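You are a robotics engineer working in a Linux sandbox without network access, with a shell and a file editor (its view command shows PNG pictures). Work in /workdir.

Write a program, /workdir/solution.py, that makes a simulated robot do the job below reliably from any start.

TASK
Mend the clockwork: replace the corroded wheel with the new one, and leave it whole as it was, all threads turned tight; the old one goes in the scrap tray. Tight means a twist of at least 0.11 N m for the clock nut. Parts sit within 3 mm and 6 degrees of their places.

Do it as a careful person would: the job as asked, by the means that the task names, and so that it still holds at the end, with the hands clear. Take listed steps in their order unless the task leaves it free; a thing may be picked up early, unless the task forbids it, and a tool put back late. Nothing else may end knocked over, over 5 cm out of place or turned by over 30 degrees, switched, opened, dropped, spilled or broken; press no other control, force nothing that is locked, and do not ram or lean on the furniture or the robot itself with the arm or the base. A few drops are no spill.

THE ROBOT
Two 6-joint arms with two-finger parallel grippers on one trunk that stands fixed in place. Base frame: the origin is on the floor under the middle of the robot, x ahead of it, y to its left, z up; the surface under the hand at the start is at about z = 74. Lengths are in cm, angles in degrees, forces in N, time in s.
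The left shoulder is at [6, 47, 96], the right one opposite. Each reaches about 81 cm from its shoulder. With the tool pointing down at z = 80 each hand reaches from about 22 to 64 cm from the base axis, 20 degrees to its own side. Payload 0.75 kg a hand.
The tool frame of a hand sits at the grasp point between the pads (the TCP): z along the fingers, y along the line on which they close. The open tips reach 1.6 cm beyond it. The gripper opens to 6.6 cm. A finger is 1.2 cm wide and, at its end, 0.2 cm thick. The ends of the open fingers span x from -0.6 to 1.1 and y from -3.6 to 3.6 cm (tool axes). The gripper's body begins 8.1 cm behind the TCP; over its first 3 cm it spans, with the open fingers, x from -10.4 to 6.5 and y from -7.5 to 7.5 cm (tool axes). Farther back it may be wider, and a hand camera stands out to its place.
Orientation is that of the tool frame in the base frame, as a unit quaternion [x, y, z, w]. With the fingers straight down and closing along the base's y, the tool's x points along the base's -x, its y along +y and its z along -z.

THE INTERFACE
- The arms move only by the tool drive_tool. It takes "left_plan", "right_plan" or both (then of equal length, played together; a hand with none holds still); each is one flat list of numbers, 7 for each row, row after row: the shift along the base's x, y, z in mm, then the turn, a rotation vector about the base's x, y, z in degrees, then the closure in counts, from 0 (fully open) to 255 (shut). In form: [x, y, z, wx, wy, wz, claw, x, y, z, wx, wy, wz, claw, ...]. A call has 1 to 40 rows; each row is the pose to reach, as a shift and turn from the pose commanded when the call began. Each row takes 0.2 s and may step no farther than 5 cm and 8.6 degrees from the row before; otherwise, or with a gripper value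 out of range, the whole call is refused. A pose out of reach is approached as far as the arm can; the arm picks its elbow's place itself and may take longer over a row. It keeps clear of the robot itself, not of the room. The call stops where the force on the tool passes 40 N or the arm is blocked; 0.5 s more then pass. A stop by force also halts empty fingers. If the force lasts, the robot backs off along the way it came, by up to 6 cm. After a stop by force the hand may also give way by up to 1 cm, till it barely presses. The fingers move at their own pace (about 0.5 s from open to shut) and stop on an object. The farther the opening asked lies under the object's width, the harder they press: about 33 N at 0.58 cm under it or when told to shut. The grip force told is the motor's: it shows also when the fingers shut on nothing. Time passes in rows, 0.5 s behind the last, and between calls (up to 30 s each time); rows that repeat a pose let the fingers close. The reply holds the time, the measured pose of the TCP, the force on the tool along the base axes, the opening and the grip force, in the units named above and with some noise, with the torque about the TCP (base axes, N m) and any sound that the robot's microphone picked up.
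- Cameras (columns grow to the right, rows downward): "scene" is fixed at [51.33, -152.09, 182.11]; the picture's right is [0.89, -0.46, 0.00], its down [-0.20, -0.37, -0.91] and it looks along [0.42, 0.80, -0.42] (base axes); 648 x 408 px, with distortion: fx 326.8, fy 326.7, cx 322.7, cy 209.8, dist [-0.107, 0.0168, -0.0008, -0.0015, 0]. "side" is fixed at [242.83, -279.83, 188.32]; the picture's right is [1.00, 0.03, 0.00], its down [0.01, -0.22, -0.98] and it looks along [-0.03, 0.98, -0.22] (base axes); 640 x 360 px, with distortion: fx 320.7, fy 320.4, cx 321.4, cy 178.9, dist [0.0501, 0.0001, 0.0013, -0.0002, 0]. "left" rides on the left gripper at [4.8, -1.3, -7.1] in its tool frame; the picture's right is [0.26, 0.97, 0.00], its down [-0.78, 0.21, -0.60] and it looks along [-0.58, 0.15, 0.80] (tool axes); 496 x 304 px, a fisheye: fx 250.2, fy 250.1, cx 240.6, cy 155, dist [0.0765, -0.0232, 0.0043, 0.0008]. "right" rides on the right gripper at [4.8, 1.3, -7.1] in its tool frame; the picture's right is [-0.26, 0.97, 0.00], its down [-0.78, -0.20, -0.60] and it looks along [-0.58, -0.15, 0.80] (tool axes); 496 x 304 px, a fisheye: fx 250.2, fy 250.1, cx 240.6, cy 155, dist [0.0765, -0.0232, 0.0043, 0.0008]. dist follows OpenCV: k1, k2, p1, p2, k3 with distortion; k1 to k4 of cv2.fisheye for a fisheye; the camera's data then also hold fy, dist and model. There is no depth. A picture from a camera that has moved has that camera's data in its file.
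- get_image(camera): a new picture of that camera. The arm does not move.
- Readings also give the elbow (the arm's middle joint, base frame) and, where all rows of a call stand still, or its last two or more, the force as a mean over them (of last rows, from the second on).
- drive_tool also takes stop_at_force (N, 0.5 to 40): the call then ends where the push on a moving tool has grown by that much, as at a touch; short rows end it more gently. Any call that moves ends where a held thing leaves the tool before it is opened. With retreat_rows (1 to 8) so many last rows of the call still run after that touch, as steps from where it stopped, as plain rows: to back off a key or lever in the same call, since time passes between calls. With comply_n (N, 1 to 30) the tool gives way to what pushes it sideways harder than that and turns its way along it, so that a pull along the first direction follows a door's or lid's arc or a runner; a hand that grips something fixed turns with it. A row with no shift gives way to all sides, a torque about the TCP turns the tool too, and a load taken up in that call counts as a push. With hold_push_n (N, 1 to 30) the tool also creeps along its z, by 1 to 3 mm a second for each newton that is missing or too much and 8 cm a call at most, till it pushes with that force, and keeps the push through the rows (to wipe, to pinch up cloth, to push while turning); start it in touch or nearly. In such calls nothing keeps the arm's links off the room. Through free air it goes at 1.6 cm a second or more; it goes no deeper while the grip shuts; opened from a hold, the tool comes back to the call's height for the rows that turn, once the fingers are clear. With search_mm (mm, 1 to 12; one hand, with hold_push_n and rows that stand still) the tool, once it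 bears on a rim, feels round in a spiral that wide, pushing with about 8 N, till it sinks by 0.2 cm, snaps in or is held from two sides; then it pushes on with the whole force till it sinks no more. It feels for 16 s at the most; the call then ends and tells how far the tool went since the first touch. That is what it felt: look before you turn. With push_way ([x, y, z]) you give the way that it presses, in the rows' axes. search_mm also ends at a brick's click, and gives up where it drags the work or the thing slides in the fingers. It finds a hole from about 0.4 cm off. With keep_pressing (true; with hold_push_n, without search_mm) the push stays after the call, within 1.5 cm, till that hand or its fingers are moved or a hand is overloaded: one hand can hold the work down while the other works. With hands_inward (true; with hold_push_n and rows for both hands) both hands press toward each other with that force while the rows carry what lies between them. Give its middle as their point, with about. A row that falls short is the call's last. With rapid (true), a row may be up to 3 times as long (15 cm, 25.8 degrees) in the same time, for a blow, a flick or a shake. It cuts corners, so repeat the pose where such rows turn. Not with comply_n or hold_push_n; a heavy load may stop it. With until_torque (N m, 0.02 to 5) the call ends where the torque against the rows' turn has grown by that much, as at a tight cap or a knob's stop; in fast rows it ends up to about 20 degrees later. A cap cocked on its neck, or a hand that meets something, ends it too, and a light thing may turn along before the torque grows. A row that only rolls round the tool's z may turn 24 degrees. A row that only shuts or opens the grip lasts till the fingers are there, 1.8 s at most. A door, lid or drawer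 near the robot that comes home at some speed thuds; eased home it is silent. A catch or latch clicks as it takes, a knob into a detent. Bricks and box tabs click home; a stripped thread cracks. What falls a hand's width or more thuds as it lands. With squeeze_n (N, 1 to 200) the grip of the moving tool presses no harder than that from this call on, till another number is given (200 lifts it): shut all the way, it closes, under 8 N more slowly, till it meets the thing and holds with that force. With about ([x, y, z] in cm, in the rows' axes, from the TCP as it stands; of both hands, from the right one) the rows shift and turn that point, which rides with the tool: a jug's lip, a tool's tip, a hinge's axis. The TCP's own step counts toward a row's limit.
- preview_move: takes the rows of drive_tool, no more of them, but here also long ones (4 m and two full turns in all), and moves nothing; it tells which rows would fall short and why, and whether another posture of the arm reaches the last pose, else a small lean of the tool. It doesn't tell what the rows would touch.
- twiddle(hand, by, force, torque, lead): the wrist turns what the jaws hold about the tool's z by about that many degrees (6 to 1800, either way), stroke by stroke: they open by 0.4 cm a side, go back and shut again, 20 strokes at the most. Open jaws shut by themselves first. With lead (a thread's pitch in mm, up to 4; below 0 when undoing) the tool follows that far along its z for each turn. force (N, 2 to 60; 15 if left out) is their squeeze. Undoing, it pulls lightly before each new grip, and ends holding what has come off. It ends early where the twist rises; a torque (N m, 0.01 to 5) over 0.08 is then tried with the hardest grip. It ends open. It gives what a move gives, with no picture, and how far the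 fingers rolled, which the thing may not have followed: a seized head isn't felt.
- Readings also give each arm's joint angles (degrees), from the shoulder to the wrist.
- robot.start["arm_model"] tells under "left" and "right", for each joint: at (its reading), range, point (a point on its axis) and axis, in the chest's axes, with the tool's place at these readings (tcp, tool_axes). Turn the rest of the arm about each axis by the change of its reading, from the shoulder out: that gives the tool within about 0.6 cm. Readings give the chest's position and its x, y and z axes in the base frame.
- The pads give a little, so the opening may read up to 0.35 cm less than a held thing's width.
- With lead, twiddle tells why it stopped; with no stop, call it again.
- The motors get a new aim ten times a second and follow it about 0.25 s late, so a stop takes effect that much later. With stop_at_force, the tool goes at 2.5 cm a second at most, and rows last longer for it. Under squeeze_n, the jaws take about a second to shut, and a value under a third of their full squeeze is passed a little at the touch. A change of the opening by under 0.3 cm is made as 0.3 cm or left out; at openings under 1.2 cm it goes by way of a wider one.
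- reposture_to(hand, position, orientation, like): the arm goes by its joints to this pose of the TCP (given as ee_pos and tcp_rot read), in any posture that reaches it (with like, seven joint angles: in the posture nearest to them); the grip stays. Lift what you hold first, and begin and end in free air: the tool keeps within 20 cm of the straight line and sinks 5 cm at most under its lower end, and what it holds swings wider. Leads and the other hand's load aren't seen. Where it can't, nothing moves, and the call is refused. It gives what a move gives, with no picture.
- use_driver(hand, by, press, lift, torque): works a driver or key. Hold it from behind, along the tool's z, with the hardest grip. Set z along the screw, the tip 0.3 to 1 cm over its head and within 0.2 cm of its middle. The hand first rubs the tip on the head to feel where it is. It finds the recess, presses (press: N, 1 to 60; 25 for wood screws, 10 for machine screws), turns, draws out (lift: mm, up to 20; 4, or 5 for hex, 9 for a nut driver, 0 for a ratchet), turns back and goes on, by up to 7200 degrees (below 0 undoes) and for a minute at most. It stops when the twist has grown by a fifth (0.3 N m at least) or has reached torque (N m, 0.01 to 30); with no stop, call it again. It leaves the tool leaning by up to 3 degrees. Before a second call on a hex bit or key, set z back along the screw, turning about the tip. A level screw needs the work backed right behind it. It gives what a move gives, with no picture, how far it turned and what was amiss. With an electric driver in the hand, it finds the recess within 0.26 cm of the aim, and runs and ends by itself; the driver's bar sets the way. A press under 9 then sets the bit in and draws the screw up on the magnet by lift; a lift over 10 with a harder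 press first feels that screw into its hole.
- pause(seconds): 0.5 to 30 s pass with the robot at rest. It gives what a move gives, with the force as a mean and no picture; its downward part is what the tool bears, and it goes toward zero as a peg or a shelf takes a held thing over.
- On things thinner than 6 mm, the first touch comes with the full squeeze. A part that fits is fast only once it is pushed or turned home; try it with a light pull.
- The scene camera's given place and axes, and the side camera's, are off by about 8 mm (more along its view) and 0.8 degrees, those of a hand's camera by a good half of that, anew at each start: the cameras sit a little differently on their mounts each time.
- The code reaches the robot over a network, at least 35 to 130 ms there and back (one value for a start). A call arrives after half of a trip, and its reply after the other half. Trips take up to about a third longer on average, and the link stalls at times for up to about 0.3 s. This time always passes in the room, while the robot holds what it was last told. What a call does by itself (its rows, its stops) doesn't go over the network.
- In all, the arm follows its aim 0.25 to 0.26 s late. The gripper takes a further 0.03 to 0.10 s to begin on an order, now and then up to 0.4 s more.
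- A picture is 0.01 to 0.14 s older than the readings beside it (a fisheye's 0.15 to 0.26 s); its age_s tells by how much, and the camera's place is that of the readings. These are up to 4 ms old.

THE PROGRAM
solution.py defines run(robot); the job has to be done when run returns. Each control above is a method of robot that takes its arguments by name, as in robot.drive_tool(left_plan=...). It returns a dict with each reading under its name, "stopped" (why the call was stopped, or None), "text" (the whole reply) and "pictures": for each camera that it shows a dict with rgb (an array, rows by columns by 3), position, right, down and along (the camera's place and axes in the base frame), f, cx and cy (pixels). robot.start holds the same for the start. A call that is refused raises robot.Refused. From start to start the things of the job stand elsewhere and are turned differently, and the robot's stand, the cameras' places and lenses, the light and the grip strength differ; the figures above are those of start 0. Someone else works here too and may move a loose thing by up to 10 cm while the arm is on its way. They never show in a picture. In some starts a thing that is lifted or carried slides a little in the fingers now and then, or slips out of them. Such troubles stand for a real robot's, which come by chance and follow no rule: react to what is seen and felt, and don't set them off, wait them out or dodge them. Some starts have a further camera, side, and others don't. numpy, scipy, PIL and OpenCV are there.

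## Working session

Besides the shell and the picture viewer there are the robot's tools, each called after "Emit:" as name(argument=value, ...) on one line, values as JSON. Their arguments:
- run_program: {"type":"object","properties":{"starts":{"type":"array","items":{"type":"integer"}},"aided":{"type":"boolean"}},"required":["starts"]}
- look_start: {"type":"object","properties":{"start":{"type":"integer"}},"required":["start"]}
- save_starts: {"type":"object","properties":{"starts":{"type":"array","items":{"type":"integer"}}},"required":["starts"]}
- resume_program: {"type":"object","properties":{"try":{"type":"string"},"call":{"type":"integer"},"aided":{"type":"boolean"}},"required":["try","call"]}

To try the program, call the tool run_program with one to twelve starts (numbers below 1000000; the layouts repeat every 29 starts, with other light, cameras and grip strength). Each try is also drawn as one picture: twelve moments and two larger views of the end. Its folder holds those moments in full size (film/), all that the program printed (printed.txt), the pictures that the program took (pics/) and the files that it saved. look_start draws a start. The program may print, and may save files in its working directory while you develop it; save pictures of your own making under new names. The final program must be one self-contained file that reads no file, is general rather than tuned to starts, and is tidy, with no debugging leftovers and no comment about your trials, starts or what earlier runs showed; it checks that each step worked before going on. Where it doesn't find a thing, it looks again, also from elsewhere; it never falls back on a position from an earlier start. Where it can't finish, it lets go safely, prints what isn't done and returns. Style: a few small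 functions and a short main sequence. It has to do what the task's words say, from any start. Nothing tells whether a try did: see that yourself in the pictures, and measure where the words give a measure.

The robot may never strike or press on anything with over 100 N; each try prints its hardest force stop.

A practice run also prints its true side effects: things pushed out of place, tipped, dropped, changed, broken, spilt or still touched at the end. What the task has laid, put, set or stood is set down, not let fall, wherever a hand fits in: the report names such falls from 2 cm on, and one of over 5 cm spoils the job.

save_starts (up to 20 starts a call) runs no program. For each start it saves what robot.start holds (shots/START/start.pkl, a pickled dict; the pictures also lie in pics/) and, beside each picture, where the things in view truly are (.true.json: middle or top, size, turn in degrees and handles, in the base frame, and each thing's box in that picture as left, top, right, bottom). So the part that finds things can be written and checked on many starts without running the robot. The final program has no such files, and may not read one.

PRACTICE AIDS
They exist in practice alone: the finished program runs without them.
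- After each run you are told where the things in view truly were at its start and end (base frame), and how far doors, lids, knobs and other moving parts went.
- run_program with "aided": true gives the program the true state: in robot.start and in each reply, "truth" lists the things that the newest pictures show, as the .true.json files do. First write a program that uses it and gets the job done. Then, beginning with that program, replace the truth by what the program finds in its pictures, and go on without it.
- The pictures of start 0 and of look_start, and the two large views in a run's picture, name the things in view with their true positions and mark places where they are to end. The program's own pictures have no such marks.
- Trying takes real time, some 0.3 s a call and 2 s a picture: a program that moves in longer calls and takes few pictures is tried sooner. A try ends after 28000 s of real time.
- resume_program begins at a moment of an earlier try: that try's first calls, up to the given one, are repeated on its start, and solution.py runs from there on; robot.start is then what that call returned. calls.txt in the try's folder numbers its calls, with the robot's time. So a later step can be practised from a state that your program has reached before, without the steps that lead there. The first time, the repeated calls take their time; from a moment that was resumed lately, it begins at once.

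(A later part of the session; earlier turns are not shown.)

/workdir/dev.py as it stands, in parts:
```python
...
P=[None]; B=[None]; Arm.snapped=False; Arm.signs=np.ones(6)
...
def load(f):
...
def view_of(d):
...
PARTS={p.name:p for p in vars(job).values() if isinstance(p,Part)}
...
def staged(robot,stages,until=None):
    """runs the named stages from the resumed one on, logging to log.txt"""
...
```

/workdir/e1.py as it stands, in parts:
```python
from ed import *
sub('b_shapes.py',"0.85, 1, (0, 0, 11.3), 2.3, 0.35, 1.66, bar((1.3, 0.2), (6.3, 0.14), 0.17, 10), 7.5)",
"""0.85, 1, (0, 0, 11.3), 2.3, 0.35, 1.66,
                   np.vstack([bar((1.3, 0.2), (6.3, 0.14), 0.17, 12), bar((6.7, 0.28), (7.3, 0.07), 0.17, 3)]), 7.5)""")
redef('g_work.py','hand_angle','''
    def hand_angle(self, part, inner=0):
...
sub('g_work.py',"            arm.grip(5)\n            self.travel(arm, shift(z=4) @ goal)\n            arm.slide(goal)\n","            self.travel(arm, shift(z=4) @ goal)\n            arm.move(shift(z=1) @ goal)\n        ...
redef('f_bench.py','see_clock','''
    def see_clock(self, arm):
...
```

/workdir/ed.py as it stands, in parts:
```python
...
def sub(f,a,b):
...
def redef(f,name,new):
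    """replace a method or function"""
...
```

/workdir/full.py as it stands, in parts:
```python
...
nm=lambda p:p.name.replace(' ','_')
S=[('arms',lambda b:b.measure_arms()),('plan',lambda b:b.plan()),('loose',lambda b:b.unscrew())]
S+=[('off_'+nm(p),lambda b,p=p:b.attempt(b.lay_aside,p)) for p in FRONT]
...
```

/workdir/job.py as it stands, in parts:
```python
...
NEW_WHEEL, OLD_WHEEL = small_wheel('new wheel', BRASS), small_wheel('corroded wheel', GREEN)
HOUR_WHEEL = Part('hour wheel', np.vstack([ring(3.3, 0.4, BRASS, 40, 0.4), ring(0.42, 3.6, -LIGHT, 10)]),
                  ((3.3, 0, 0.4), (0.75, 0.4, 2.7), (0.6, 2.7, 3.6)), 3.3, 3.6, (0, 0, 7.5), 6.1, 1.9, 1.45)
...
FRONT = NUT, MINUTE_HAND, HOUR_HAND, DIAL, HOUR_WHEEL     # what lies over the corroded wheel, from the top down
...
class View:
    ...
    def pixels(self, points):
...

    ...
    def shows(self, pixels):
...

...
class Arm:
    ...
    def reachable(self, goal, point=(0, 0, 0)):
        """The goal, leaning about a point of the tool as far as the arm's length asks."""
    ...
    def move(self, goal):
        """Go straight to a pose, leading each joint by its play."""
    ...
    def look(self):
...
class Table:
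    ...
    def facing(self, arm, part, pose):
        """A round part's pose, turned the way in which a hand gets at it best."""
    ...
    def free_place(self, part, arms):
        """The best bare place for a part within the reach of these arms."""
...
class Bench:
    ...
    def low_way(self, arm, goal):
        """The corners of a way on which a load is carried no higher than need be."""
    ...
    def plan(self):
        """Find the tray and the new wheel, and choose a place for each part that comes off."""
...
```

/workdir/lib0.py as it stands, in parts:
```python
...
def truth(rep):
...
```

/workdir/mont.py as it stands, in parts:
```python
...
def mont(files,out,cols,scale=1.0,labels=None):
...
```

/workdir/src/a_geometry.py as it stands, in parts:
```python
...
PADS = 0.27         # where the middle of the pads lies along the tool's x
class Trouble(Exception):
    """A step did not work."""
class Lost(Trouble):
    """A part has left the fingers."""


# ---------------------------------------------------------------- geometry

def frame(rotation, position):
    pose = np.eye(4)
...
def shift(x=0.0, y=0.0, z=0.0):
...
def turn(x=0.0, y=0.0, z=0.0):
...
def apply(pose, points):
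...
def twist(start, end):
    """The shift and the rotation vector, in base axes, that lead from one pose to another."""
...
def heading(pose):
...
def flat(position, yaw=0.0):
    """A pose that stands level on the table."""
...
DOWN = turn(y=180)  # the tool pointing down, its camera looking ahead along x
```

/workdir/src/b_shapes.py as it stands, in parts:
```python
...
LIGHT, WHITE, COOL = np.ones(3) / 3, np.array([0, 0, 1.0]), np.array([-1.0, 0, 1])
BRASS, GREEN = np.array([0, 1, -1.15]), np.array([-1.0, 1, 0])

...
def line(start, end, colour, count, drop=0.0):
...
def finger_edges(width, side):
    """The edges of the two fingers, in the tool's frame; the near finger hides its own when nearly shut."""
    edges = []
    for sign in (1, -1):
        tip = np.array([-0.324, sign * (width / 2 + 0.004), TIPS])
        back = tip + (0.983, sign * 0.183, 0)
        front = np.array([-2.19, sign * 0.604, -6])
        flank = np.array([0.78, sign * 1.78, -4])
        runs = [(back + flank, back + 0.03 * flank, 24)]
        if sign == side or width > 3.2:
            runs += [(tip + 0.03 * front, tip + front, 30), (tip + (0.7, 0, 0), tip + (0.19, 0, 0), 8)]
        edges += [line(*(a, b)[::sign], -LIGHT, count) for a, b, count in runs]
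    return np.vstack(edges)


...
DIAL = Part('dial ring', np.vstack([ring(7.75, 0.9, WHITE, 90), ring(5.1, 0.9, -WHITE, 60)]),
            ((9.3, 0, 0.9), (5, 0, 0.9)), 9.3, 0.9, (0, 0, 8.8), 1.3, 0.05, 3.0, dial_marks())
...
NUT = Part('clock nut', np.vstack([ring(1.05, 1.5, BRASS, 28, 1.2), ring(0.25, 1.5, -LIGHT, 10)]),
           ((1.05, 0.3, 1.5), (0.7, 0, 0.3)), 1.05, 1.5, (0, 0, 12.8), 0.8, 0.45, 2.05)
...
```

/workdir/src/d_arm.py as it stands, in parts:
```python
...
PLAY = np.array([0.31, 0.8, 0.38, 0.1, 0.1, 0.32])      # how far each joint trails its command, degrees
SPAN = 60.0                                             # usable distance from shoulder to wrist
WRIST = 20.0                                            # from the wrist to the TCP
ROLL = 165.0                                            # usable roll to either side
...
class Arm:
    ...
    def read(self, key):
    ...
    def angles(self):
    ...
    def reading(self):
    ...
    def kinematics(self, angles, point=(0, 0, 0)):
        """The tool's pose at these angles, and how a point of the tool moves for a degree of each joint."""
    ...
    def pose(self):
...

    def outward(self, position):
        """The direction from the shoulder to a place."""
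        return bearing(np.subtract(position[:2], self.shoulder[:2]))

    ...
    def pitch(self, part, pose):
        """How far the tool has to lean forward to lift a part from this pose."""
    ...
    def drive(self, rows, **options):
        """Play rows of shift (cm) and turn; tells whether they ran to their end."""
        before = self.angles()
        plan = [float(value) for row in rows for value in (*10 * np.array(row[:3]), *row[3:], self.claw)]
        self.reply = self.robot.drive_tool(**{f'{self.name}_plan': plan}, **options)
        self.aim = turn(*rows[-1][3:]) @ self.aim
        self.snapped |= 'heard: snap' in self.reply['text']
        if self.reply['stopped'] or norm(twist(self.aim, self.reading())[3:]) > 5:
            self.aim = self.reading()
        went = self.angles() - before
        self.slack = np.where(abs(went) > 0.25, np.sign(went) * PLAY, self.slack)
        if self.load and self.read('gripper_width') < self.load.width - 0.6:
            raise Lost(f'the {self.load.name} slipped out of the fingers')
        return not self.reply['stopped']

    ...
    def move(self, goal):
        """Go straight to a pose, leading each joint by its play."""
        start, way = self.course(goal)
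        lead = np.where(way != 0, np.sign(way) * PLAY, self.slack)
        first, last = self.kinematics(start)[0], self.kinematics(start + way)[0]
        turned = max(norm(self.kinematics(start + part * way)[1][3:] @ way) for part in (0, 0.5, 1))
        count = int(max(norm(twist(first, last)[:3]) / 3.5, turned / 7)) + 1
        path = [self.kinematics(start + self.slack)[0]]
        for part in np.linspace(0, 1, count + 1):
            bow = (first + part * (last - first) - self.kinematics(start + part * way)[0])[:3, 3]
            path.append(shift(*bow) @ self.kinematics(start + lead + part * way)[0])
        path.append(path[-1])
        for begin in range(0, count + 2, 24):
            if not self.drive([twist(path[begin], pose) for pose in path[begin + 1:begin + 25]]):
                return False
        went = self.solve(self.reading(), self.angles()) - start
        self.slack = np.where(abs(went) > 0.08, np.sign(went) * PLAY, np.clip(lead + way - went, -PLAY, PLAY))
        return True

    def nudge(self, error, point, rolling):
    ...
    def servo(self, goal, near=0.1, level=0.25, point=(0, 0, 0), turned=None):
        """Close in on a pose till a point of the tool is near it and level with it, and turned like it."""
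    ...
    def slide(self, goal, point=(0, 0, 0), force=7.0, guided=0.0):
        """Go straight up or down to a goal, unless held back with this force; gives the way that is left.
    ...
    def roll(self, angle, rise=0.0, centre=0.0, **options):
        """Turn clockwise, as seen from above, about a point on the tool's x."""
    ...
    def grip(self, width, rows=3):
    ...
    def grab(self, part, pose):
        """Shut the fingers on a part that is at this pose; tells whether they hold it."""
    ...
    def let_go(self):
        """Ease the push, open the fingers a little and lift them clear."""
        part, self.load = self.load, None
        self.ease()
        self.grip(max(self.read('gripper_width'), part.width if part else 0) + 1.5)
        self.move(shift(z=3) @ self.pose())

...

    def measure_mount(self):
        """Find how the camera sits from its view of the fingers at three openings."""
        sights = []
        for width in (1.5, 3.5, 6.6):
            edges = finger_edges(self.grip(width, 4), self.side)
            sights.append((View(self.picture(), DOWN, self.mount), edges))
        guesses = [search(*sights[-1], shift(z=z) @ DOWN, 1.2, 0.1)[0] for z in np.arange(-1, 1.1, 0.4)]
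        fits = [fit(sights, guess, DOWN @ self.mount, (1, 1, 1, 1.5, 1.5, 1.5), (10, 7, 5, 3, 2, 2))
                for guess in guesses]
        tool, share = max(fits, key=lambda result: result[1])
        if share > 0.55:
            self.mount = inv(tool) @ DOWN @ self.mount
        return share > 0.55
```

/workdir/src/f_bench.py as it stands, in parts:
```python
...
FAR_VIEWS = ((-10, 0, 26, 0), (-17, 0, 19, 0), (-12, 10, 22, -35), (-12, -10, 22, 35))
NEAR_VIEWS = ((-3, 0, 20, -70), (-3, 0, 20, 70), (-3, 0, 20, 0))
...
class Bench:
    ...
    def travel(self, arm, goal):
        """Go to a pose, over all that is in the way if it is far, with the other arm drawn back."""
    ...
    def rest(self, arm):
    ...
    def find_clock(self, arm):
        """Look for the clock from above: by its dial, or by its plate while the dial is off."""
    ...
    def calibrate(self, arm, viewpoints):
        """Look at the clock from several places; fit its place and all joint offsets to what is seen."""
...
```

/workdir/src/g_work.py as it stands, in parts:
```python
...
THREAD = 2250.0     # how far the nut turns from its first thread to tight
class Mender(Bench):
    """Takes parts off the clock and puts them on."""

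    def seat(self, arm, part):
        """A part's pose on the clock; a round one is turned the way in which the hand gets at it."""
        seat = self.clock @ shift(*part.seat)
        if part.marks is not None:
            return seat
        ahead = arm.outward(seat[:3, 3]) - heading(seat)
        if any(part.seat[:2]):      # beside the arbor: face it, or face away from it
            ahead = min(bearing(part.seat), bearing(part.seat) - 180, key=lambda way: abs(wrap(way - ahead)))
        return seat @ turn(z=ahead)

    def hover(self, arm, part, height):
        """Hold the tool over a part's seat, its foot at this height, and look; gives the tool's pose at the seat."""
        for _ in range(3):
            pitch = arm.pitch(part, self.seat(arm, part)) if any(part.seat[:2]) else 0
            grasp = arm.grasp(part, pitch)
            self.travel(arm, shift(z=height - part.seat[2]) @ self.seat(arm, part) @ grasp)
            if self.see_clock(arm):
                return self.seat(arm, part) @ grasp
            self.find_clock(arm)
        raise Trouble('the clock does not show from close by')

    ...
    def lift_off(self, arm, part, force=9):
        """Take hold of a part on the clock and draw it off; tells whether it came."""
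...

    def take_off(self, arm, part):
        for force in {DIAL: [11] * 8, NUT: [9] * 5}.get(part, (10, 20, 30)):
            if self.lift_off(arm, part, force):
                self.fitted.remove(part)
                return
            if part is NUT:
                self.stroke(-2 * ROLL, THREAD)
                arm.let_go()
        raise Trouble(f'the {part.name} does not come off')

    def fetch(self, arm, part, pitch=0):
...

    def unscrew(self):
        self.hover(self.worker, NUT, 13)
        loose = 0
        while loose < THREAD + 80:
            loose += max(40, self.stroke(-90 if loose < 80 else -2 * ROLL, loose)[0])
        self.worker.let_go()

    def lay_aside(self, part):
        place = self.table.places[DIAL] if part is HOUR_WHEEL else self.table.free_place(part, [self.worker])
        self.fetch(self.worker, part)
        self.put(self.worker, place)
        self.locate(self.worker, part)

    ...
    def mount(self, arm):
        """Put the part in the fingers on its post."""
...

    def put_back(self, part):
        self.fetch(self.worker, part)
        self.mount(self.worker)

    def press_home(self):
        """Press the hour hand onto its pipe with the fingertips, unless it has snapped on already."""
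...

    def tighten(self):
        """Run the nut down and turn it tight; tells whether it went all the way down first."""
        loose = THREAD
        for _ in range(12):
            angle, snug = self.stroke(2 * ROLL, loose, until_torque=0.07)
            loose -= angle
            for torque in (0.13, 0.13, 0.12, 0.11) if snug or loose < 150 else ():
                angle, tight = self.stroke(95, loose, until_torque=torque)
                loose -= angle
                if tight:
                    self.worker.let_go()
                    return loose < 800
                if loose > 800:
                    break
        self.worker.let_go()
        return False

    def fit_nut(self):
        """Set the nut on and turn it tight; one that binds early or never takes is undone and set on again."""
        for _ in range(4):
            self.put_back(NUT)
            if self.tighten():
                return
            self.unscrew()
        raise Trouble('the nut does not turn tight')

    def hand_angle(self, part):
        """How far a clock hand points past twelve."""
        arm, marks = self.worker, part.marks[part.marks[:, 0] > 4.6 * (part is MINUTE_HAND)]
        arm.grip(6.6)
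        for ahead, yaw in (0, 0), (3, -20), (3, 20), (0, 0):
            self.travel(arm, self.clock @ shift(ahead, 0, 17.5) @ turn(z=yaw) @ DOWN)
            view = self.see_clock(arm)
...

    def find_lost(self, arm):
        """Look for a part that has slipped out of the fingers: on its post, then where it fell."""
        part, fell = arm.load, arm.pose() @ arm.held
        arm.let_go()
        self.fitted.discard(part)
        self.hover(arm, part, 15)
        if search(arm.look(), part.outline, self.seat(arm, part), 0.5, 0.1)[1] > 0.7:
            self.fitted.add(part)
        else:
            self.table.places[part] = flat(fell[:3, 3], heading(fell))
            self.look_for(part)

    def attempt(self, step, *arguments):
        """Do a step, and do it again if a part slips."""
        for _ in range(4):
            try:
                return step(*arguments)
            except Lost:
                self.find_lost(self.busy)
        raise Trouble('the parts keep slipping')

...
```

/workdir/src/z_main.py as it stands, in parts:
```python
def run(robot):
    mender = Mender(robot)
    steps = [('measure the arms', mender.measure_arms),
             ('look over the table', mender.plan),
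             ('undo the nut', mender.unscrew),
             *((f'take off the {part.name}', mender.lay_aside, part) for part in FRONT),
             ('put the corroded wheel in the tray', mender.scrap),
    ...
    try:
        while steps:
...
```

```bash
cd /workdir && python3 - <<'P'
from ed import *
sub('b_shapes.py',"BRASS, GREEN = np.array([0, 1, -1.15]), np.array([-1.0, 1, 0])","BRASS, GREEN, GREY = np.array([0, 1, -1.15]), np.array([-1.0, 1, 0]), np.array([-1.8, 0, 1.4])")
sub('b_shapes.py',"line(*(a, b)[::sign], -LIGHT, count)","line(*(a, b)[::sign], GREY, count)")
sub('d_arm.py',"SPAN = 60.0 ","SPAN = 59.5 ")
sub('d_arm.py','''    def outward(self''','''    def command(self, angles):
        """The commanded pose under which the arm, sagging, comes to these angles."""
        return self.kinematics(angles - (0, 0.5 + 1.3 * np.sin(np.radians(angles[1] + 11)), 0.25, 0, 0, 0))[0]

    def outward(self''')
sub('d_arm.py','''        if self.reply['stopped'] or norm(twist(self.aim, self.reading())[3:]) > 5:
            self.aim = self.reading()
''','''        if self.reply['stopped']:
            self.aim = self.reading()
        elif 'out of reach' in self.reply['text']:
            self.aim = self.command(self.angles())
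''')
sub('d_arm.py',"path = [self.kinematics(start + self.slack)[0]]","path = [self.command(start + self.slack)]")
sub('d_arm.py',"self.kinematics(start + lead + part * way)[0])","self.command(start + lead + part * way))")
sub('d_arm.py','''np.clip(lead + way - went, -PLAY, PLAY))
''','''np.clip(lead + way - went, -PLAY, PLAY))
        self.aim = turn(*0.4 * twist(self.aim, self.command(start + went + self.slack))[3:]) @ self.aim
''')
sub('d_arm.py','''        tool, share = max(fits, key=lambda result: result[1])
        if share > 0.55:
            self.mount = inv(tool) @ DOWN @ self.mount
        return share > 0.55''','''        tool, share = max(fits, key=lambda result: result[1])
        if share > least:
            self.mount = inv(tool) @ DOWN @ self.mount
        return share > least''')
sub('d_arm.py','''measure_mount(self):
        """Find how the camera sits from its view of the fingers at three openings."""''','''measure_mount(self, least):
        """Find how the camera sits from the fingers at three openings, if so much of their edges shows."""''')
redef('f_bench.py','measure_arms','''
    def measure_camera(self, arm):
        for least, y, yaw in (0.7, 20, 0), (0.68, 30, 70), (0.65, 30, -70), (0.6, 20, 140), (0.5, 20, 0):
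            self.travel(arm, flat((33, y * arm.side), -yaw * arm.side) @ shift(z=28) @ DOWN)
            if arm.measure_mount(least):
                return
        raise Trouble(f'the {arm.name} camera does not show its fingers')

    def measure_arms(self):
        """Calibrate both arms on the clock and give the work to the one that reaches it better."""
        for arm in self.arms:
            self.rest(arm)
        for arm in self.arms:
            self.measure_camera(arm)
            if not self.sightings:
                self.find_clock(arm)
            self.calibrate(arm, FAR_VIEWS)
        self.worker, self.helper = sorted(self.arms, key=lambda arm: norm(self.clock[:3, 3] - arm.shoulder))
        self.calibrate(self.worker, NEAR_VIEWS)
        self.table.clock = self.clock
''')
sub('g_work.py','''puts them on."""
''','''puts them on."""

    loose = 0.0     # how far the nut is from tight, in degrees
''')
sub('g_work.py','''            pitch = arm.pitch(part, self.seat(arm, part)) if any(part.seat[:2]) else 0
            grasp = arm.grasp(part, pitch)
''','''            grasp = arm.grasp(part, self.pitch(arm, part))
''')
sub('g_work.py','''    def hover(''','''    def pitch(self, arm, part):
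        """How far the tool leans against a round part, so that this is level on the clock."""
        return arm.pitch(part, self.seat(arm, part)) if part.marks is None else 0

    def hover(''')
redef('g_work.py','stroke','''
    def stroke(self, angle, **options):
        """Grip the nut anew and turn it; tells whether its twist stopped that.

        A long stroke turns about the wrist's own axis, a short one holds the nut with the middle of the pads.
        """
        arm, centre = self.worker, PADS * (abs(angle) < 100)
        arm.load = None
        arm.grip(NUT.width + 1.4)
        arm.roll(-angle / 2 - arm.angles()[5])
        nut = self.clock @ shift(*NUT.seat) @ shift(z=np.interp(self.loose, (0, THREAD), (-0.5, 0)))
        nut = nut @ turn(z=heading(arm.pose() @ DOWN) - heading(nut))
        arm.servo(nut @ shift(x=centre - PADS) @ arm.grasp(NUT), 0.12, 0.2, (centre, 0, 1))
        if not arm.grab(NUT, nut):
            raise Lost(NUT, nut)
        start = arm.angles()[5]
        arm.roll(angle / 2 - start, -0.5 * angle / THREAD, centre, **options)
        self.loose -= arm.angles()[5] - start
        return 'torque' in (arm.reply['stopped'] or '')

    def unscrew(self):
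        """Undo the nut till a light pull brings it off."""
        arm = self.worker
        top = self.hover(arm, NUT, 13)
        for _ in range(14):
            self.stroke(-90 if self.loose < 80 else -2 * ROLL)
            here = arm.pose()
            if self.loose > THREAD - 100 or here[2, 3] > top[2, 3] + 0.5:
                if arm.slide(shift(z=2) @ here, force=9, guided=9) < 0.1:
                    return True
                arm.slide(here, guided=9)
        arm.let_go()
        return False
''')
s=open('src/g_work.py').read()
i=s.rindex('    def unscrew(self):'); j=s.index('    def lay_aside'); open('src/g_work.py','w').write(s[:i]+s[j:])
redef('g_work.py','take_off','''
    def take_off(self, arm, part):
        forces = [11] * 8 if part is DIAL else (10, 20, 30)
        if not (self.unscrew() if part is NUT else any(self.lift_off(arm, part, force) for force in forces)):
            raise Trouble(f'the {part.name} does not come off')
        self.fitted.remove(part)
''')
redef('g_work.py','put_back','''
    def put_back(self, part):
        self.fetch(self.worker, part, self.pitch(self.worker, part))
        self.mount(self.worker)
''')
redef('g_work.py','tighten','''
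    def tighten(self):
        """Run the nut down and turn it tight; tells whether it went all the way down first."""
        for _ in range(12):
            if self.stroke(2 * ROLL, until_torque=0.07) or self.loose < 150:
                for torque in (0.13, 0.13, 0.12, 0.11) if self.loose < 800 else (0.13,):
                    if self.stroke(95, until_torque=torque):
                        return self.loose < 800
        return False
''')
redef('g_work.py','fit_nut','''
    def fit_nut(self):
        """Set the nut on and turn it tight; one that binds early or never takes is undone and set on again."""
        for _ in range(4):
            if NUT not in self.fitted:
                self.loose = THREAD
                self.put_back(NUT)
            tight = self.tighten()
            self.worker.let_go()
            if tight:
                return
            self.loose = THREAD
            self.take_off(self.worker, NUT)
        raise Trouble('the nut does not turn tight')
''')
sub('a_geometry.py','''    """A part has left the fingers."""
''','''    """A part has left the fingers."""

    def __init__(self, part, pose):
        super().__init__(f'the {part.name} slipped out of the fingers')
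        self.part, self.pose = part, pose
''')
sub('d_arm.py','''            raise Lost(f'the {self.load.name} slipped out of the fingers')''','''            part, self.load = self.load, None
            raise Lost(part, self.pose() @ self.held)''')
sub('g_work.py','''find_lost(self, arm):''','''find_lost(self, arm, part, fell):''')
sub('g_work.py','''        part, fell = arm.load, arm.pose() @ arm.held
''','')
sub('g_work.py','''            except Lost:
                self.find_lost(self.busy)''','''            except Lost as lost:
                self.find_lost(self.busy, lost.part, lost.pose)''')
sub('z_main.py',"             ('undo the nut', mender.unscrew),\n","")
sub('/workdir/full.py',",('loose',lambda b:b.unscrew())","")
P
./build.sh; cp full.py solution.py; python3 -c "import job"; W=200 ./lg.sh 50_53 on_dial set_hour | grep -v "fit \|search\|servo" | head -50
```

```text
=== STATE on_dial_ring t=777.9 calls 644
 truth dial ring [39.7, 0.0, 83.2] yaw 1 tilt 0 z [82.8, 83.7]
 slide pick 9 calls left 0.47 err [-0.16 0.12 -0.47 0.18 0.72 0.03] z/F 0.00/2 -0.21/1 -0.38/2 -0.56/1 -0.75/1 -0.94/1 -1.10/1 -1.25/4 -1.24/8
 grip grab 1.98 33.3 N at [44.79 29.64 75.37] F [-0.2, -0.7, 5.0]
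 truth hour hand [44.8, 28.0, 78.5] yaw -88 tilt 1 z [77.9, 79.0]
 truth hour hand [41.4, 0.0, 89.8] yaw 1 tilt 2 z [89.2, 90.3]
 GAP hour hand [0.05 -0.07 5.04 0.61 3. 0.65] HELD [0.27 -0.01 1.48 0.73 -2.33 -4.15]
 truth hour hand [41.4, 0.2, 88.9] yaw 1 tilt 3 z [88.2, 89.5]
 GAP hour hand [0. 0.12 4. 0.71 2.37 -0.68] HELD [0.23 -0.04 1.5 0.67 -4.53 -3.5]
 slide mount 17 calls left 1.22 err [-0.1 -0.1 -1.22 1.15 0.78 -0.29] z/F 0.00/0 -0.25/-0 -0.31/0 -0.41/1 -0.48/0 -0.72/0 -0.97/0 -1.19/-0 -1.41/0 -1.70/0 -1.70/0 -2.00/0 -2.62/-0 -2.70/-0 -2.75/0 -2.
 >> drive_tool the left tool went since the first touch: [0.09, 0.05, -0.13]
 slide mount 1 calls left 1.09 err [-0.2 -0.09 -1.09 1.97 1.11 -0.41] z/F 0.00/7
 >> drive_tool the left tool went since the first touch: [0.08, -0.15, -0.07]
 truth hour wheel [39.0, 0.0, 83.3] yaw 2 tilt 0 z [81.5, 85.1]
 truth hour hand [41.6, 0.2, 85.4] yaw 5 tilt 4 z [84.6, 86.1]
 GAP hour hand [0.23 -0.01 0.84 -0.77 1.76 3.98] HELD [0.25 -0.03 1.41 0.3 -6.67 -6.7]
 slide mount 19 calls left -0.05 err [-1.12 -0.18 -0.05 0.89 0.78 -1.64] z/F 0.00/4 0.00/-1 0.07/-2 0.21/-2 0.21/-2 0.60/-2 0.70/-3 0.90/-3 1.17/-2 1.43/-2 1.72/-2 2.12/-2 2.14/-2 2.57/-1 2.72/-3 2.86
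 truth new wheel [36.0, 2.9, 81.7] yaw 179 tilt 0 z [80.8, 82.5]
 truth hour hand [42.4, 0.5, 88.9] yaw 6 tilt 4 z [88.2, 89.7]
 GAP hour hand [1.08 0.16 4.3 -0.43 3.54 5.55] HELD [0.2 -0.02 1.45 0.08 -8.8 -7.27]
 truth hour hand [41.5, 0.1, 89.0] yaw 1 tilt 0 z [88.5, 89.6]
 GAP hour hand [0.08 0.01 4.29 -0.97 -0.06 -0.86] HELD [0.21 -0.03 1.44 0.12 -8.87 -6.26]
 slide mount 20 calls left 1.03 err [-0.18 0.01 -1.03 2.15 1.19 0.46] z/F 0.00/0 -0.32/-0 -0.55/1 -0.84/-0 -0.84/-0 -1.18/-0 -1.26/-0 -1.39/1 -1.55/1 -1.78/0 -1.96/1 -2.12/1 -2.18/2 -2.24/1 -2.56/2 -2
 >> drive_tool the left tool went since the first touch: [-0.02, -0.05, -0.11]
 slide mount 1 calls left 0.91 err [-0.13 0.04 -0.91 1.54 0.41 -1.15] z/F 0.00/6
 >> drive_tool the left tool went since the first touch: [-0.22, 0.12, -0.55] | stopped in row 2 (left hand): it sank and bears again, or is held from two sides; the commanded pose is now the measured
 truth hour wheel [38.9, 0.1, 83.3] yaw -2 tilt 0 z [81.5, 85.1]
 truth hour hand [41.2, 0.5, 84.7] yaw 10 tilt 6 z [83.8, 85.5]
 GAP hour hand [0.17 0.01 -0.02 -3.32 1.69 -3.47] HELD [-0.02 -0.03 1.55 0.61 -13.16 -1.34]
 truth hour hand [41.2, 0.4, 84.8] yaw 10 tilt 0 z [84.3, 85.3]
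 slide straighten 6 calls left 0.06 err [-0.04 0.1 -0.06 2.81 1.99 -0.08] z/F 0.00/-0 -0.02/1 -0.07/0 -0.38/1 -0.72/1 -0.76/1
 truth hour hand [41.3, 0.0, 84.8] yaw -2 tilt 0 z [84.3, 85.3]
 slide press_home 11 calls left 1.04 err [-0.07 0.18 -1.04 1.1 1.02 -0.09] z/F 0.00/1 -0.41/1 -0.50/-0 -0.62/3 -0.62/3 -0.63/3 -0.63/6 -0.64/6 -0.65/8 -0.65/10 -0.64/11
 >> drive_tool heard: snap
 slide press_home 6 calls left 0.93 err [-0.08 0.26 -0.93 1.79 1.48 -0.13] z/F 0.00/13 -0.12/12 -0.12/16 -0.12/16 -0.12/16 -0.12/20
 truth hour wheel [39.0, 0.0, 83.3] yaw -2 tilt 0 z [81.5, 85.1]
 truth hour hand [41.3, 0.0, 84.7] yaw 0 tilt 0 z [84.2, 85.2]
=== STATE set_hour t=994.7 calls 810
```

```bash
cd /workdir && cat > x3.py <<'P'
import sys; sys.path.insert(0,'/workdir')
from dev import *
def drops(b):
    arm=b.worker; rng=np.random.default_rng(int(b.clock[0,3]*1000))
    for part in (*FRONT,OLD_WHEEL):
        try:
            place=b.table.places[DIAL] if part is HOUR_WHEEL else b.table.free_place(part,[arm])
            b.take_off(arm,part)
            place = place if part.marks is not None else b.table.facing(arm, part, place)
            goal = shift(z=4.5)@arm.reachable(place @ inv(arm.held), arm.held[:3, 3])
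            way=b.low_way(arm,goal); far=rng.choice([rng.uniform(0,3),rng.uniform(3,14),rng.uniform(14,25),30],p=[.2,.3,.25,.25]); s=way[0]
            for pose in way:
                d=norm((pose-s)[:2,3])
                if d>far:
                    here=arm.pose(); d0=norm((here-s)[:2,3]); t=twist(here,pose)*max(0,(far-d0)/(d-d0))
                    arm.move(frame((turn(*t[3:])@here)[:3,:3],here[:3,3]+t[:3])); break
                arm.move(pose)
            fell=arm.pose()@arm.held; arm.load=None; arm.grip(part.width+0.4,5); arm.let_go()
        except Lost as e: fell=e.pose; arm.let_go(); b.fitted.discard(part)
        except Trouble as e: print('SKIP',part.name,e); arm.let_go(); break
        arm.grip(6.6); n0=P[0].n
        b.travel(arm,flat(fell[:2,3],arm.outward(fell[:2,3]))@shift(x=-8,z=24)@DOWN); arm.look()
        t=P[0].truth.get(part.name); c=np.array(t['centre']) if t else fell[:3,3]
        z=19 if norm((c-b.clock[:3,3])[:2])<20 else 10
        for yaw in -100,0,100:
            b.travel(arm,flat(c,arm.outward(c)+yaw)@shift(z=z,x=-2)@DOWN); arm.look(); t=P[0].truth.get(part.name) or t
        print('DROP',part.name,n0,'from',apply(inv(b.clock),fell[:3,3]),'to',t and apply(inv(b.clock),t['centre']),'tilt',t and t['tilt'])
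        pickle.dump(dict(part=part.name,n=n0,fell=fell,truth=t,clock=b.clock,fitted=b.fitted,places=b.table.places),open(f'drop_{n0:03d}.pkl','wb'))
        if t and t['centre'][2]<78: b.table.places[part]=flat(t['centre'],t['yaw']+90)
        else: b.table.places.pop(part,None) if part is not DIAL else 0
def run(robot): staged(robot,[('arms',lambda b:b.measure_arms()),('plan',lambda b:b.plan()),('x',drops)])
P
cp x3.py solution.py
```

```text
(no output)
```

Emit:
run_program(starts=[45,52,55,57,58,59,60,61], aided=true)

```text
start 45: the program ran to its end; ended at 597 s after 449 calls; force stops 0; side effects: none; picture: runs/051_start45/film.png
truly, at the start (base frame, cm): clock movement middle [43.6, -2.8, 80.8], turned -71.0 degrees; hour wheel middle [43.6, -2.8, 83.3], turned -71.0 degrees; new wheel middle [52.4, 20.5, 74.9], turned 108.0 degrees; dial ring middle [44.2, -2.6, 83.2], turned -71.0 degrees; minute hand middle [46.7, -1.7, 85.8], turned -71.0 degrees; hour hand middle [45.8, -2.0, 84.7], turned -71.0 degrees; clock nut middle [43.6, -2.8, 87.1], turned -71.0 degrees; corroded wheel middle [39.8, -1.0, 81.7], turned -71.0 degrees; scrap tray top [52.0, -36.0, 74.4], turned -90.0 degrees; scrap tray middle [52.0, -36.0, 75.2], turned -90.0 degrees
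truly, at the end (base frame, cm): clock movement middle [43.6, -2.8, 80.8], turned -71.0 degrees; hour wheel middle [36.8, -22.2, 76.9], turned -89.0 degrees; new wheel middle [52.4, 20.5, 74.9], turned 108.0 degrees; dial ring middle [41.0, -14.4, 79.4], turned -94.0 degrees; minute hand middle [45.2, -5.3, 81.2], turned 35.0 degrees; hour hand middle [46.7, -17.4, 74.5], turned -135.0 degrees; clock nut middle [38.1, -4.8, 81.3], turned 58.0 degrees; corroded wheel middle [46.4, -23.0, 74.9], turned -2.0 degrees; scrap tray top [52.0, -36.0, 74.4], turned -90.0 degrees; scrap tray middle [52.0, -36.0, 75.2], turned -90.0 degrees; leaflet middle [71.5, -38.9, 87.3], turned -94.0 degrees; orange valve middle [91.5, -31.7, 80.8], turned 125.0 degrees
done x  calls 449 pics 54 real 699

start 52: the program ran to its end; ended at 636 s after 456 calls; force stops 0; side effects: none; picture: runs/051_start52/film.png
truly, at the start (base frame, cm): clock movement middle [48.2, 9.3, 80.8], turned -85.0 degrees; hour wheel middle [48.2, 9.3, 83.3], turned -85.0 degrees; new wheel middle [54.4, 33.5, 74.9], turned -20.0 degrees; dial ring middle [48.8, 9.4, 83.2], turned -85.0 degrees; minute hand middle [51.4, 9.6, 85.8], turned -85.0 degrees; hour hand middle [50.5, 9.5, 84.7], turned -85.0 degrees; clock nut middle [48.2, 9.3, 87.1], turned -85.0 degrees; corroded wheel middle [44.9, 12.0, 81.7], turned -85.0 degrees; scrap tray top [52.0, -36.0, 74.4], turned -90.0 degrees
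truly, at the end (base frame, cm): clock movement middle [48.2, 9.3, 80.8], turned -85.0 degrees; hour wheel middle [39.5, 29.7, 76.4], turned -66.0 degrees; new wheel middle [54.4, 33.5, 74.9], turned -20.0 degrees; dial ring middle [38.6, 32.7, 74.4], turned -46.0 degrees; minute hand middle [32.7, 15.6, 74.5], turned 146.0 degrees; hour hand middle [37.1, 37.3, 75.5], turned -36.0 degrees; clock nut middle [32.2, 3.3, 74.7], turned -129.0 degrees; corroded wheel middle [43.6, 13.2, 82.8], turned -91.0 degrees; scrap tray top [52.0, -36.0, 74.4], turned -90.0 degrees; leaflet middle [74.1, 24.5, 87.3], turned 90.0 degrees; scrap tray middle [52.0, -36.0, 75.2], turned -90.0 degrees
done x  calls 456 pics 54 real 674

start 55: the program ran to its end; ended at 633 s after 451 calls; force stops 0; side effects: none; picture: runs/051_start55/film.png
truly, at the start (base frame, cm): clock movement middle [47.0, -5.9, 80.8], turned -106.0 degrees; hour wheel middle [47.0, -5.9, 83.3], turned -106.0 degrees; new wheel middle [53.4, 34.7, 74.9], turned -32.0 degrees; dial ring middle [47.7, -6.1, 83.2], turned -106.0 degrees; minute hand middle [50.2, -6.8, 85.8], turned -106.0 degrees; hour hand middle [49.3, -6.6, 84.7], turned -106.0 degrees; clock nut middle [47.0, -5.9, 87.1], turned -106.0 degrees; corroded wheel middle [45.0, -2.2, 81.7], turned -106.0 degrees; scrap tray top [57.0, -31.0, 74.4], turned -90.0 degrees
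truly, at the end (base frame, cm): clock movement middle [47.0, -5.9, 80.8], turned -106.0 degrees; hour wheel middle [41.0, -21.4, 76.5], turned -158.0 degrees; new wheel middle [53.4, 34.7, 74.9], turned -32.0 degrees; dial ring middle [42.0, -23.2, 75.6], turned -121.0 degrees; minute hand middle [42.9, -22.7, 74.5], turned -79.0 degrees; hour hand middle [50.4, -23.3, 74.5], turned -97.0 degrees; clock nut middle [43.9, -9.9, 81.6], turned 58.0 degrees; corroded wheel middle [46.3, -14.8, 81.5], turned -144.0 degrees; scrap tray top [57.0, -31.0, 74.4], turned -90.0 degrees; scrap tray middle [57.0, -31.0, 75.2], turned -90.0 degrees; leaflet middle [79.2, -24.3, 87.3], turned -96.0 degrees
done x  calls 451 pics 54 real 652

start 57: the program ran to its end; ended at 717 s after 583 calls; force stops 0; side effects: none; picture: runs/051_start57/film.png
truly, at the start (base frame, cm): clock movement middle [42.4, 6.5, 80.8], turned -110.0 degrees; hour wheel middle [42.4, 6.5, 83.3], turned -110.0 degrees; new wheel middle [53.5, 33.5, 74.9], turned -44.0 degrees; dial ring middle [43.0, 6.3, 83.2], turned -110.0 degrees; corroded wheel middle [40.6, 10.3, 81.7], turned -110.0 degrees; scrap tray top [52.0, -36.0, 74.4], turned -90.0 degrees
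truly, at the end (base frame, cm): clock movement middle [42.3, 6.5, 80.8], turned -110.0 degrees; hour wheel middle [36.9, 28.1, 75.8], turned -82.0 degrees; new wheel middle [53.5, 33.5, 74.9], turned -44.0 degrees; dial ring middle [40.1, 18.5, 80.6], turned -88.0 degrees; minute hand middle [49.8, 24.4, 74.5], turned -123.0 degrees; hour hand middle [46.8, 34.4, 74.5], turned -136.0 degrees; corroded wheel middle [44.1, 11.5, 81.5], turned -56.0 degrees; scrap tray top [52.0, -36.0, 74.4], turned -90.0 degrees; scrap tray middle [52.0, -36.0, 75.2], turned -90.0 degrees; leaflet middle [74.1, 24.5, 87.3], turned 90.0 degrees
done x  calls 583 pics 57 real 773

start 58: the program ran to its end; ended at 614 s after 467 calls; force stops 0; side effects: none; picture: runs/051_start58/film.png
truly, at the start (base frame, cm): clock movement middle [46.3, -5.0, 80.8], turned -74.0 degrees; hour wheel middle [46.3, -5.0, 83.3], turned -74.0 degrees; new wheel middle [53.9, 20.1, 74.9], turned 165.0 degrees; dial ring middle [47.0, -4.8, 83.2], turned -74.0 degrees; corroded wheel middle [42.6, -2.9, 81.7], turned -74.0 degrees; scrap tray top [52.0, -36.0, 74.4], turned -90.0 degrees; scrap tray middle [52.0, -36.0, 75.2], turned -90.0 degrees
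truly, at the end (base frame, cm): clock movement middle [46.3, -5.0, 80.8], turned -74.0 degrees; hour wheel middle [44.8, -9.0, 82.8], turned -111.0 degrees; new wheel middle [53.9, 20.1, 74.9], turned 165.0 degrees; dial ring middle [43.6, -16.5, 79.4], turned -100.0 degrees; minute hand middle [52.0, -24.8, 74.5], turned -74.0 degrees; hour hand middle [32.5, -6.8, 74.5], turned -154.0 degrees; clock nut middle [44.0, -24.3, 74.7], turned -50.0 degrees; corroded wheel middle [40.8, -32.9, 74.9], turned -53.0 degrees; scrap tray top [52.0, -36.0, 74.4], turned -90.0 degrees; scrap tray middle [52.0, -36.0, 75.2], turned -90.0 degrees; leaflet middle [72.0, -32.8, 87.3], turned -91.0 degrees
done x  calls 467 pics 54 real 633

start 59: the program ran to its end; ended at 672 s after 505 calls; force stops 18, the hardest at 50 N; side effects: none; picture: runs/051_start59/film.png
truly, at the start (base frame, cm): clock movement middle [41.0, -3.7, 80.8], turned -95.0 degrees; hour wheel middle [41.0, -3.7, 83.3], turned -95.0 degrees; new wheel middle [52.5, 14.0, 74.9], turned 88.0 degrees; dial ring middle [41.7, -3.8, 83.2], turned -95.0 degrees; minute hand middle [44.3, -4.0, 85.8], turned -95.0 degrees; hour hand middle [43.4, -3.9, 84.7], turned -95.0 degrees; clock nut middle [41.0, -3.7, 87.1], turned -95.0 degrees; corroded wheel middle [38.4, -0.5, 81.7], turned -95.0 degrees; scrap tray top [47.0, -41.0, 74.4], turned -90.0 degrees; scrap tray middle [47.0, -41.0, 75.2], turned -90.0 degrees; leaflet middle [65.9, -39.9, 87.3], turned -92.0 degrees; leaflet middle [69.1, 19.5, 87.3], turned 90.0 degrees
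truly, at the end (base frame, cm): clock movement middle [41.0, -3.7, 80.8], turned -95.0 degrees; hour wheel middle [31.2, -25.0, 75.6], turned -87.0 degrees; new wheel middle [52.5, 14.0, 74.9], turned 88.0 degrees; dial ring middle [39.8, -7.6, 82.1], turned -60.0 degrees; minute hand middle [47.6, -21.0, 74.5], turned -71.0 degrees; hour hand middle [48.8, -18.6, 74.5], turned 53.0 degrees; clock nut middle [35.9, -32.7, 74.7], turned -35.0 degrees; corroded wheel middle [38.4, -0.5, 81.7], turned -95.0 degrees; scrap tray top [47.0, -41.0, 74.4], turned -90.0 degrees; leaflet middle [69.1, 19.5, 87.3], turned 90.0 degrees; scrap tray middle [47.0, -41.0, 75.2], turned -90.0 degrees
done x  calls 505 pics 52 real 740

start 60: the program ran to its end; ended at 613 s after 460 calls; force stops 4, the hardest at 54 N; side effects: none; picture: runs/051_start60/film.png
truly, at the start (base frame, cm): clock movement middle [45.8, 8.0, 80.8], turned -143.0 degrees; hour wheel middle [45.8, 8.0, 83.3], turned -143.0 degrees; new wheel middle [55.8, 36.3, 74.9], turned -13.0 degrees; dial ring middle [46.2, 7.4, 83.2], turned -143.0 degrees; minute hand middle [47.8, 5.4, 85.8], turned -143.0 degrees; hour hand middle [47.2, 6.1, 84.7], turned -143.0 degrees; clock nut middle [45.8, 8.0, 87.1], turned -143.0 degrees; corroded wheel middle [46.4, 12.1, 81.7], turned -143.0 degrees; scrap tray top [52.0, -36.0, 74.4], turned -90.0 degrees
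truly, at the end (base frame, cm): clock movement middle [45.8, 8.0, 80.8], turned -143.0 degrees; hour wheel middle [41.7, 12.5, 82.7], turned -136.0 degrees; new wheel middle [55.8, 36.3, 74.9], turned -13.0 degrees; dial ring middle [34.2, 34.4, 74.4], turned -47.0 degrees; minute hand middle [51.8, 26.5, 74.5], turned -118.0 degrees; hour hand middle [40.9, 19.6, 75.4], turned -22.0 degrees; clock nut middle [48.1, 32.8, 74.7], turned -67.0 degrees; corroded wheel middle [46.4, 12.1, 81.7], turned -142.0 degrees; scrap tray top [52.0, -36.0, 74.4], turned -90.0 degrees; leaflet middle [74.1, 24.5, 87.3], turned 90.0 degrees; scrap tray middle [52.0, -36.0, 75.2], turned -90.0 degrees
done x  calls 460 pics 52 real 653

start 61: the program ran to its end; ended at 595 s after 457 calls; force stops 0; side effects: none; picture: runs/051_start61/film.png
truly, at the start (base frame, cm): clock movement middle [43.0, -9.1, 80.8], turned -108.0 degrees; hour wheel middle [43.0, -9.1, 83.3], turned -108.0 degrees; new wheel middle [37.1, 14.3, 74.9], turned -37.0 degrees; dial ring middle [43.6, -9.3, 83.2], turned -108.0 degrees; minute hand middle [46.1, -10.1, 85.8], turned -108.0 degrees; hour hand middle [45.2, -9.8, 84.7], turned -108.0 degrees; clock nut middle [43.0, -9.1, 87.1], turned -108.0 degrees; corroded wheel middle [41.1, -5.4, 81.7], turned -108.0 degrees; scrap tray top [52.0, -36.0, 74.4], turned -90.0 degrees; scrap tray middle [52.0, -36.0, 75.2], turned -90.0 degrees; leaflet middle [71.3, -25.0, 87.3], turned -92.0 degrees
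truly, at the end (base frame, cm): clock movement middle [43.0, -9.1, 80.8], turned -108.0 degrees; hour wheel middle [43.1, -13.2, 82.8], turned -116.0 degrees; new wheel middle [37.1, 14.3, 74.9], turned -37.0 degrees; dial ring middle [39.1, -26.4, 77.5], turned -135.0 degrees; minute hand middle [31.5, -25.0, 74.5], turned -62.0 degrees; hour hand middle [41.5, -22.1, 74.8], turned 176.0 degrees; clock nut middle [39.9, -45.4, 75.0], turned 139.0 degrees; corroded wheel middle [38.6, -15.9, 83.2], turned -143.0 degrees; scrap tray top [52.0, -36.0, 74.4], turned -90.0 degrees; scrap tray middle [52.0, -36.0, 75.2], turned -90.0 degrees; leaflet middle [71.3, -25.0, 87.3], turned -92.0 degrees
done x  calls 457 pics 54 real 636
```

```bash
cd /workdir && grep -h "DROP\|SKIP\|STATE plan" runs/051*/log.txt | sed -E 's/ +/ /g' | cut -c1-120; grep -c "out of reach" runs/051*/log.txt
```

```text
=== STATE plan t=112.8 calls 82
DROP clock nut 25 from [-8.87 -3.12 12.46] to [-8.54 -3.27 7.63] tilt 0
DROP minute hand 30 from [-0.26 -2.87 14.76] to [ 0.83 -3. 7.24] tilt 90
DROP hour hand 35 from [-1.64 -7.52 11.5 ] to [ 1.02 -7.44 10.33] tilt 0
DROP dial ring 40 from [-1.95 -2.24 15.08] to [-0.89 -2.35 9.65] tilt 10
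DROP hour wheel 45 from [-10.6 -11.32 7.93] to [-12.93 -16.19 2.99] tilt 25
DROP corroded wheel 50 from [ -3.44 -17.81 4.52] to [ -3.68 -20.11 0.94] tilt 0
=== STATE plan t=121.7 calls 84
DROP clock nut 25 from [-16.31 -4.56 4.5 ] to [-16.18 -4.27 0.8 ] tilt 0
DROP minute hand 30 from [-14.55 11.92 4.51] to [-14.71 7.87 0.62] tilt 0
DROP hour hand 35 from [ 0.29 5.34 11.49] to [ 2.75 5.61 10.27] tilt 0
DROP dial ring 40 from [-7.86 23.78 4.79] to [-7.25 24.56 0.44] tilt 0
DROP hour wheel 45 from [-6.39 20.93 4.77] to [-6.72 21.43 2.41] tilt 12
DROP corroded wheel 50 from [-3.17 3.16 14.99] to [-4.07 4.58 8.85] tilt 28
=== STATE plan t=119.0 calls 82
DROP clock nut 25 from [-1.14 -3.07 14.42] to [-2.53 -5.72 7.67] tilt 90
DROP minute hand 30 from [ -3.33 -18.2 4.75] to [ -0.29 -18.25 0.54] tilt 0
DROP hour hand 35 from [ 5.34 -16.5 4.55] to [ 7.08 -16.98 0.53] tilt 0
DROP dial ring 40 from [ 0.18 -3.28 15.13] to [ 0.91 -4.22 8.96] tilt 13
DROP hour wheel 45 from [ -1.28 -20.45 4.92] to [ -2.44 -17.59 2.5 ] tilt 14
DROP corroded wheel 50 from [ 1.63 -8.73 11.77] to [ 1.19 -9.9 7.5 ] tilt 0
=== STATE plan t=116.3 calls 84
DROP clock nut 25 from [-17.09 9.29 4.82] to [-17.72 8.71 0.74] tilt 0
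DROP minute hand 30 from [-2.94 19.63 4.67] to [ 0.22 19.06 0.57] tilt 0
DROP hour hand 35 from [-8.57 28.69 4.88] to [-6.03 27.42 0.5 ] tilt 0
DROP dial ring 43 from [-5.67 8.24 14.86] to [-6.99 9.83 5.38] tilt 36
DROP hour wheel 48 from [-11.96 17.13 4.57] to [-13.15 18.2 1.75] tilt 0
DROP corroded wheel 53 from [-3.39 4.81 14.77] to [-0.74 4.99 7.58] tilt 0
=== STATE plan t=112.1 calls 82
DROP clock nut 25 from [ -8.02 -16.67 4.63] to [ -8.28 -16.96 0.96] tilt 0
DROP minute hand 30 from [ -2.34 -11.91 8.21] to [ -1.1 -20.71 0.59] tilt 0
DROP hour hand 35 from [-9.38 -3.2 11.48] to [-14.43 2.24 0.7 ] tilt 180
DROP dial ring 40 from [-6.32 -7.71 14.91] to [ -6.6 -10.44 5.49] tilt 39
DROP hour wheel 45 from [-0.26 -0.47 13.56] to [-3.46 -3.42 8.76] tilt 8
DROP corroded wheel 50 from [-13.15 -25.28 4.68] to [-14.09 -25.22 0.91] tilt 0
=== STATE plan t=115.6 calls 82
DROP clock nut 25 from [ -2.61 -29.71 4.68] to [ -3.08 -29.7 0.78] tilt 0
DROP minute hand 30 from [ 4.27 -18.28 4.49] to [ 7.53 -16.96 0.64] tilt 0
DROP hour hand 35 from [ 2.41 -9.08 11.39] to [ 4.22 -9.01 7.25] tilt 0
DROP dial ring 40 from [-0.04 -2.81 14.95] to [ 0.97 -3.05 9.07] tilt 14
DROP hour wheel 45 from [ -3.3 -11.25 11.53] to [ -8.35 -22.41 1.63] tilt 128
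SKIP corroded wheel the corroded wheel does not come off
=== STATE plan t=116.5 calls 84
DROP clock nut 25 from [-18.47 17.03 4.69] to [-18.3 17.05 0.75] tilt 0
DROP minute hand 30 from [-14.6 14.18 4.58] to [-11.07 16.19 0.56] tilt 0
DROP hour hand 35 from [-11.97 7.66 8.27] to [-12.25 3.4 1.51] tilt 164
DROP dial ring 40 from [-28.08 6.14 4.72] to [-27.88 7.06 0.44] tilt 0
DROP hour wheel 45 from [-5.5 1.73 15.49] to [-6.26 1.71 9.44] tilt 20
SKIP corroded wheel the corroded wheel does not come off
=== STATE plan t=112.5 calls 82
DROP clock nut 25 from [ 2.47 -5.98 12.26] to [ 2.24 -6.04 10.5 ] tilt 0
DROP minute hand 30 from [ -6.53 -22.29 4.71] to [ -6.15 -19.01 0.65] tilt 0
DROP hour hand 35 from [ 0.04 -13.31 7.89] to [ 2.47 -13.17 0.92] tilt 90
DROP dial ring 40 from [ 1.04 -17.03 11.67] to [ 1.6 -18.07 3.55] tilt 24
DROP hour wheel 45 from [ 0.38 -3.37 16.31] to [ 1.3 -4.48 8.82] tilt 8
DROP corroded wheel 50 from [-2.62 -6.82 11.49] to [-2.05 -8.35 9.25] tilt 41
runs/051_start45/log.txt:3
runs/051_start52/log.txt:0
runs/051_start55/log.txt:0
runs/051_start57/log.txt:0
runs/051_start58/log.txt:4
runs/051_start59/log.txt:0
runs/051_start60/log.txt:0
runs/051_start61/log.txt:0
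```

```bash
cd /workdir && cat > dd.py <<'P'
from dev import *
from mont import mont
def drops(pat='051_*'):
    out=[]
    for f in sorted(glob.glob(f'/workdir/runs/{pat}/drop_*.pkl')):
        d=pickle.load(open(f,'rb')); d['run']=f.rsplit('/',1)[0]; d['id']=d['run'].split('start')[1]+':'+str(d['n']); out.append(d)
    return out
def snaps(d): return [load(f"{d['run']}/snap_{n:03d}.pkl") for n in range(d['n'],d['n']+4)]
if __name__=='__main__':
    ims=[];labs=[]
    for d in drops():
        if d['id'] not in sys.argv: continue
        for s in snaps(d):
            v=view_of(s); c=np.array(d['truth']['centre']); p=v.pixels(c); R=(PARTS[d['part']].radius+PARTS[d['part']].blade/2+2)*260/norm(v.eye[:3,3]-c)
            ims.append(cv2.warpAffine(s['pic']['rgb'][...,::-1],np.array([[R/90,0,p[0]-R],[0,R/90,p[1]-R]]),(180,180),flags=cv2.WARP_INVERSE_MAP|cv2.INTER_CUBIC)); labs.append(d['id'])
    mont(ims,'/workdir/v/m1.png',8,1,labs)
P
python3 dd.py 45:25 45:30 45:35 45:40 55:25 58:35 60:35 61:35 59:45 52:50 57:43 61:45
```

```text
(no output)
```

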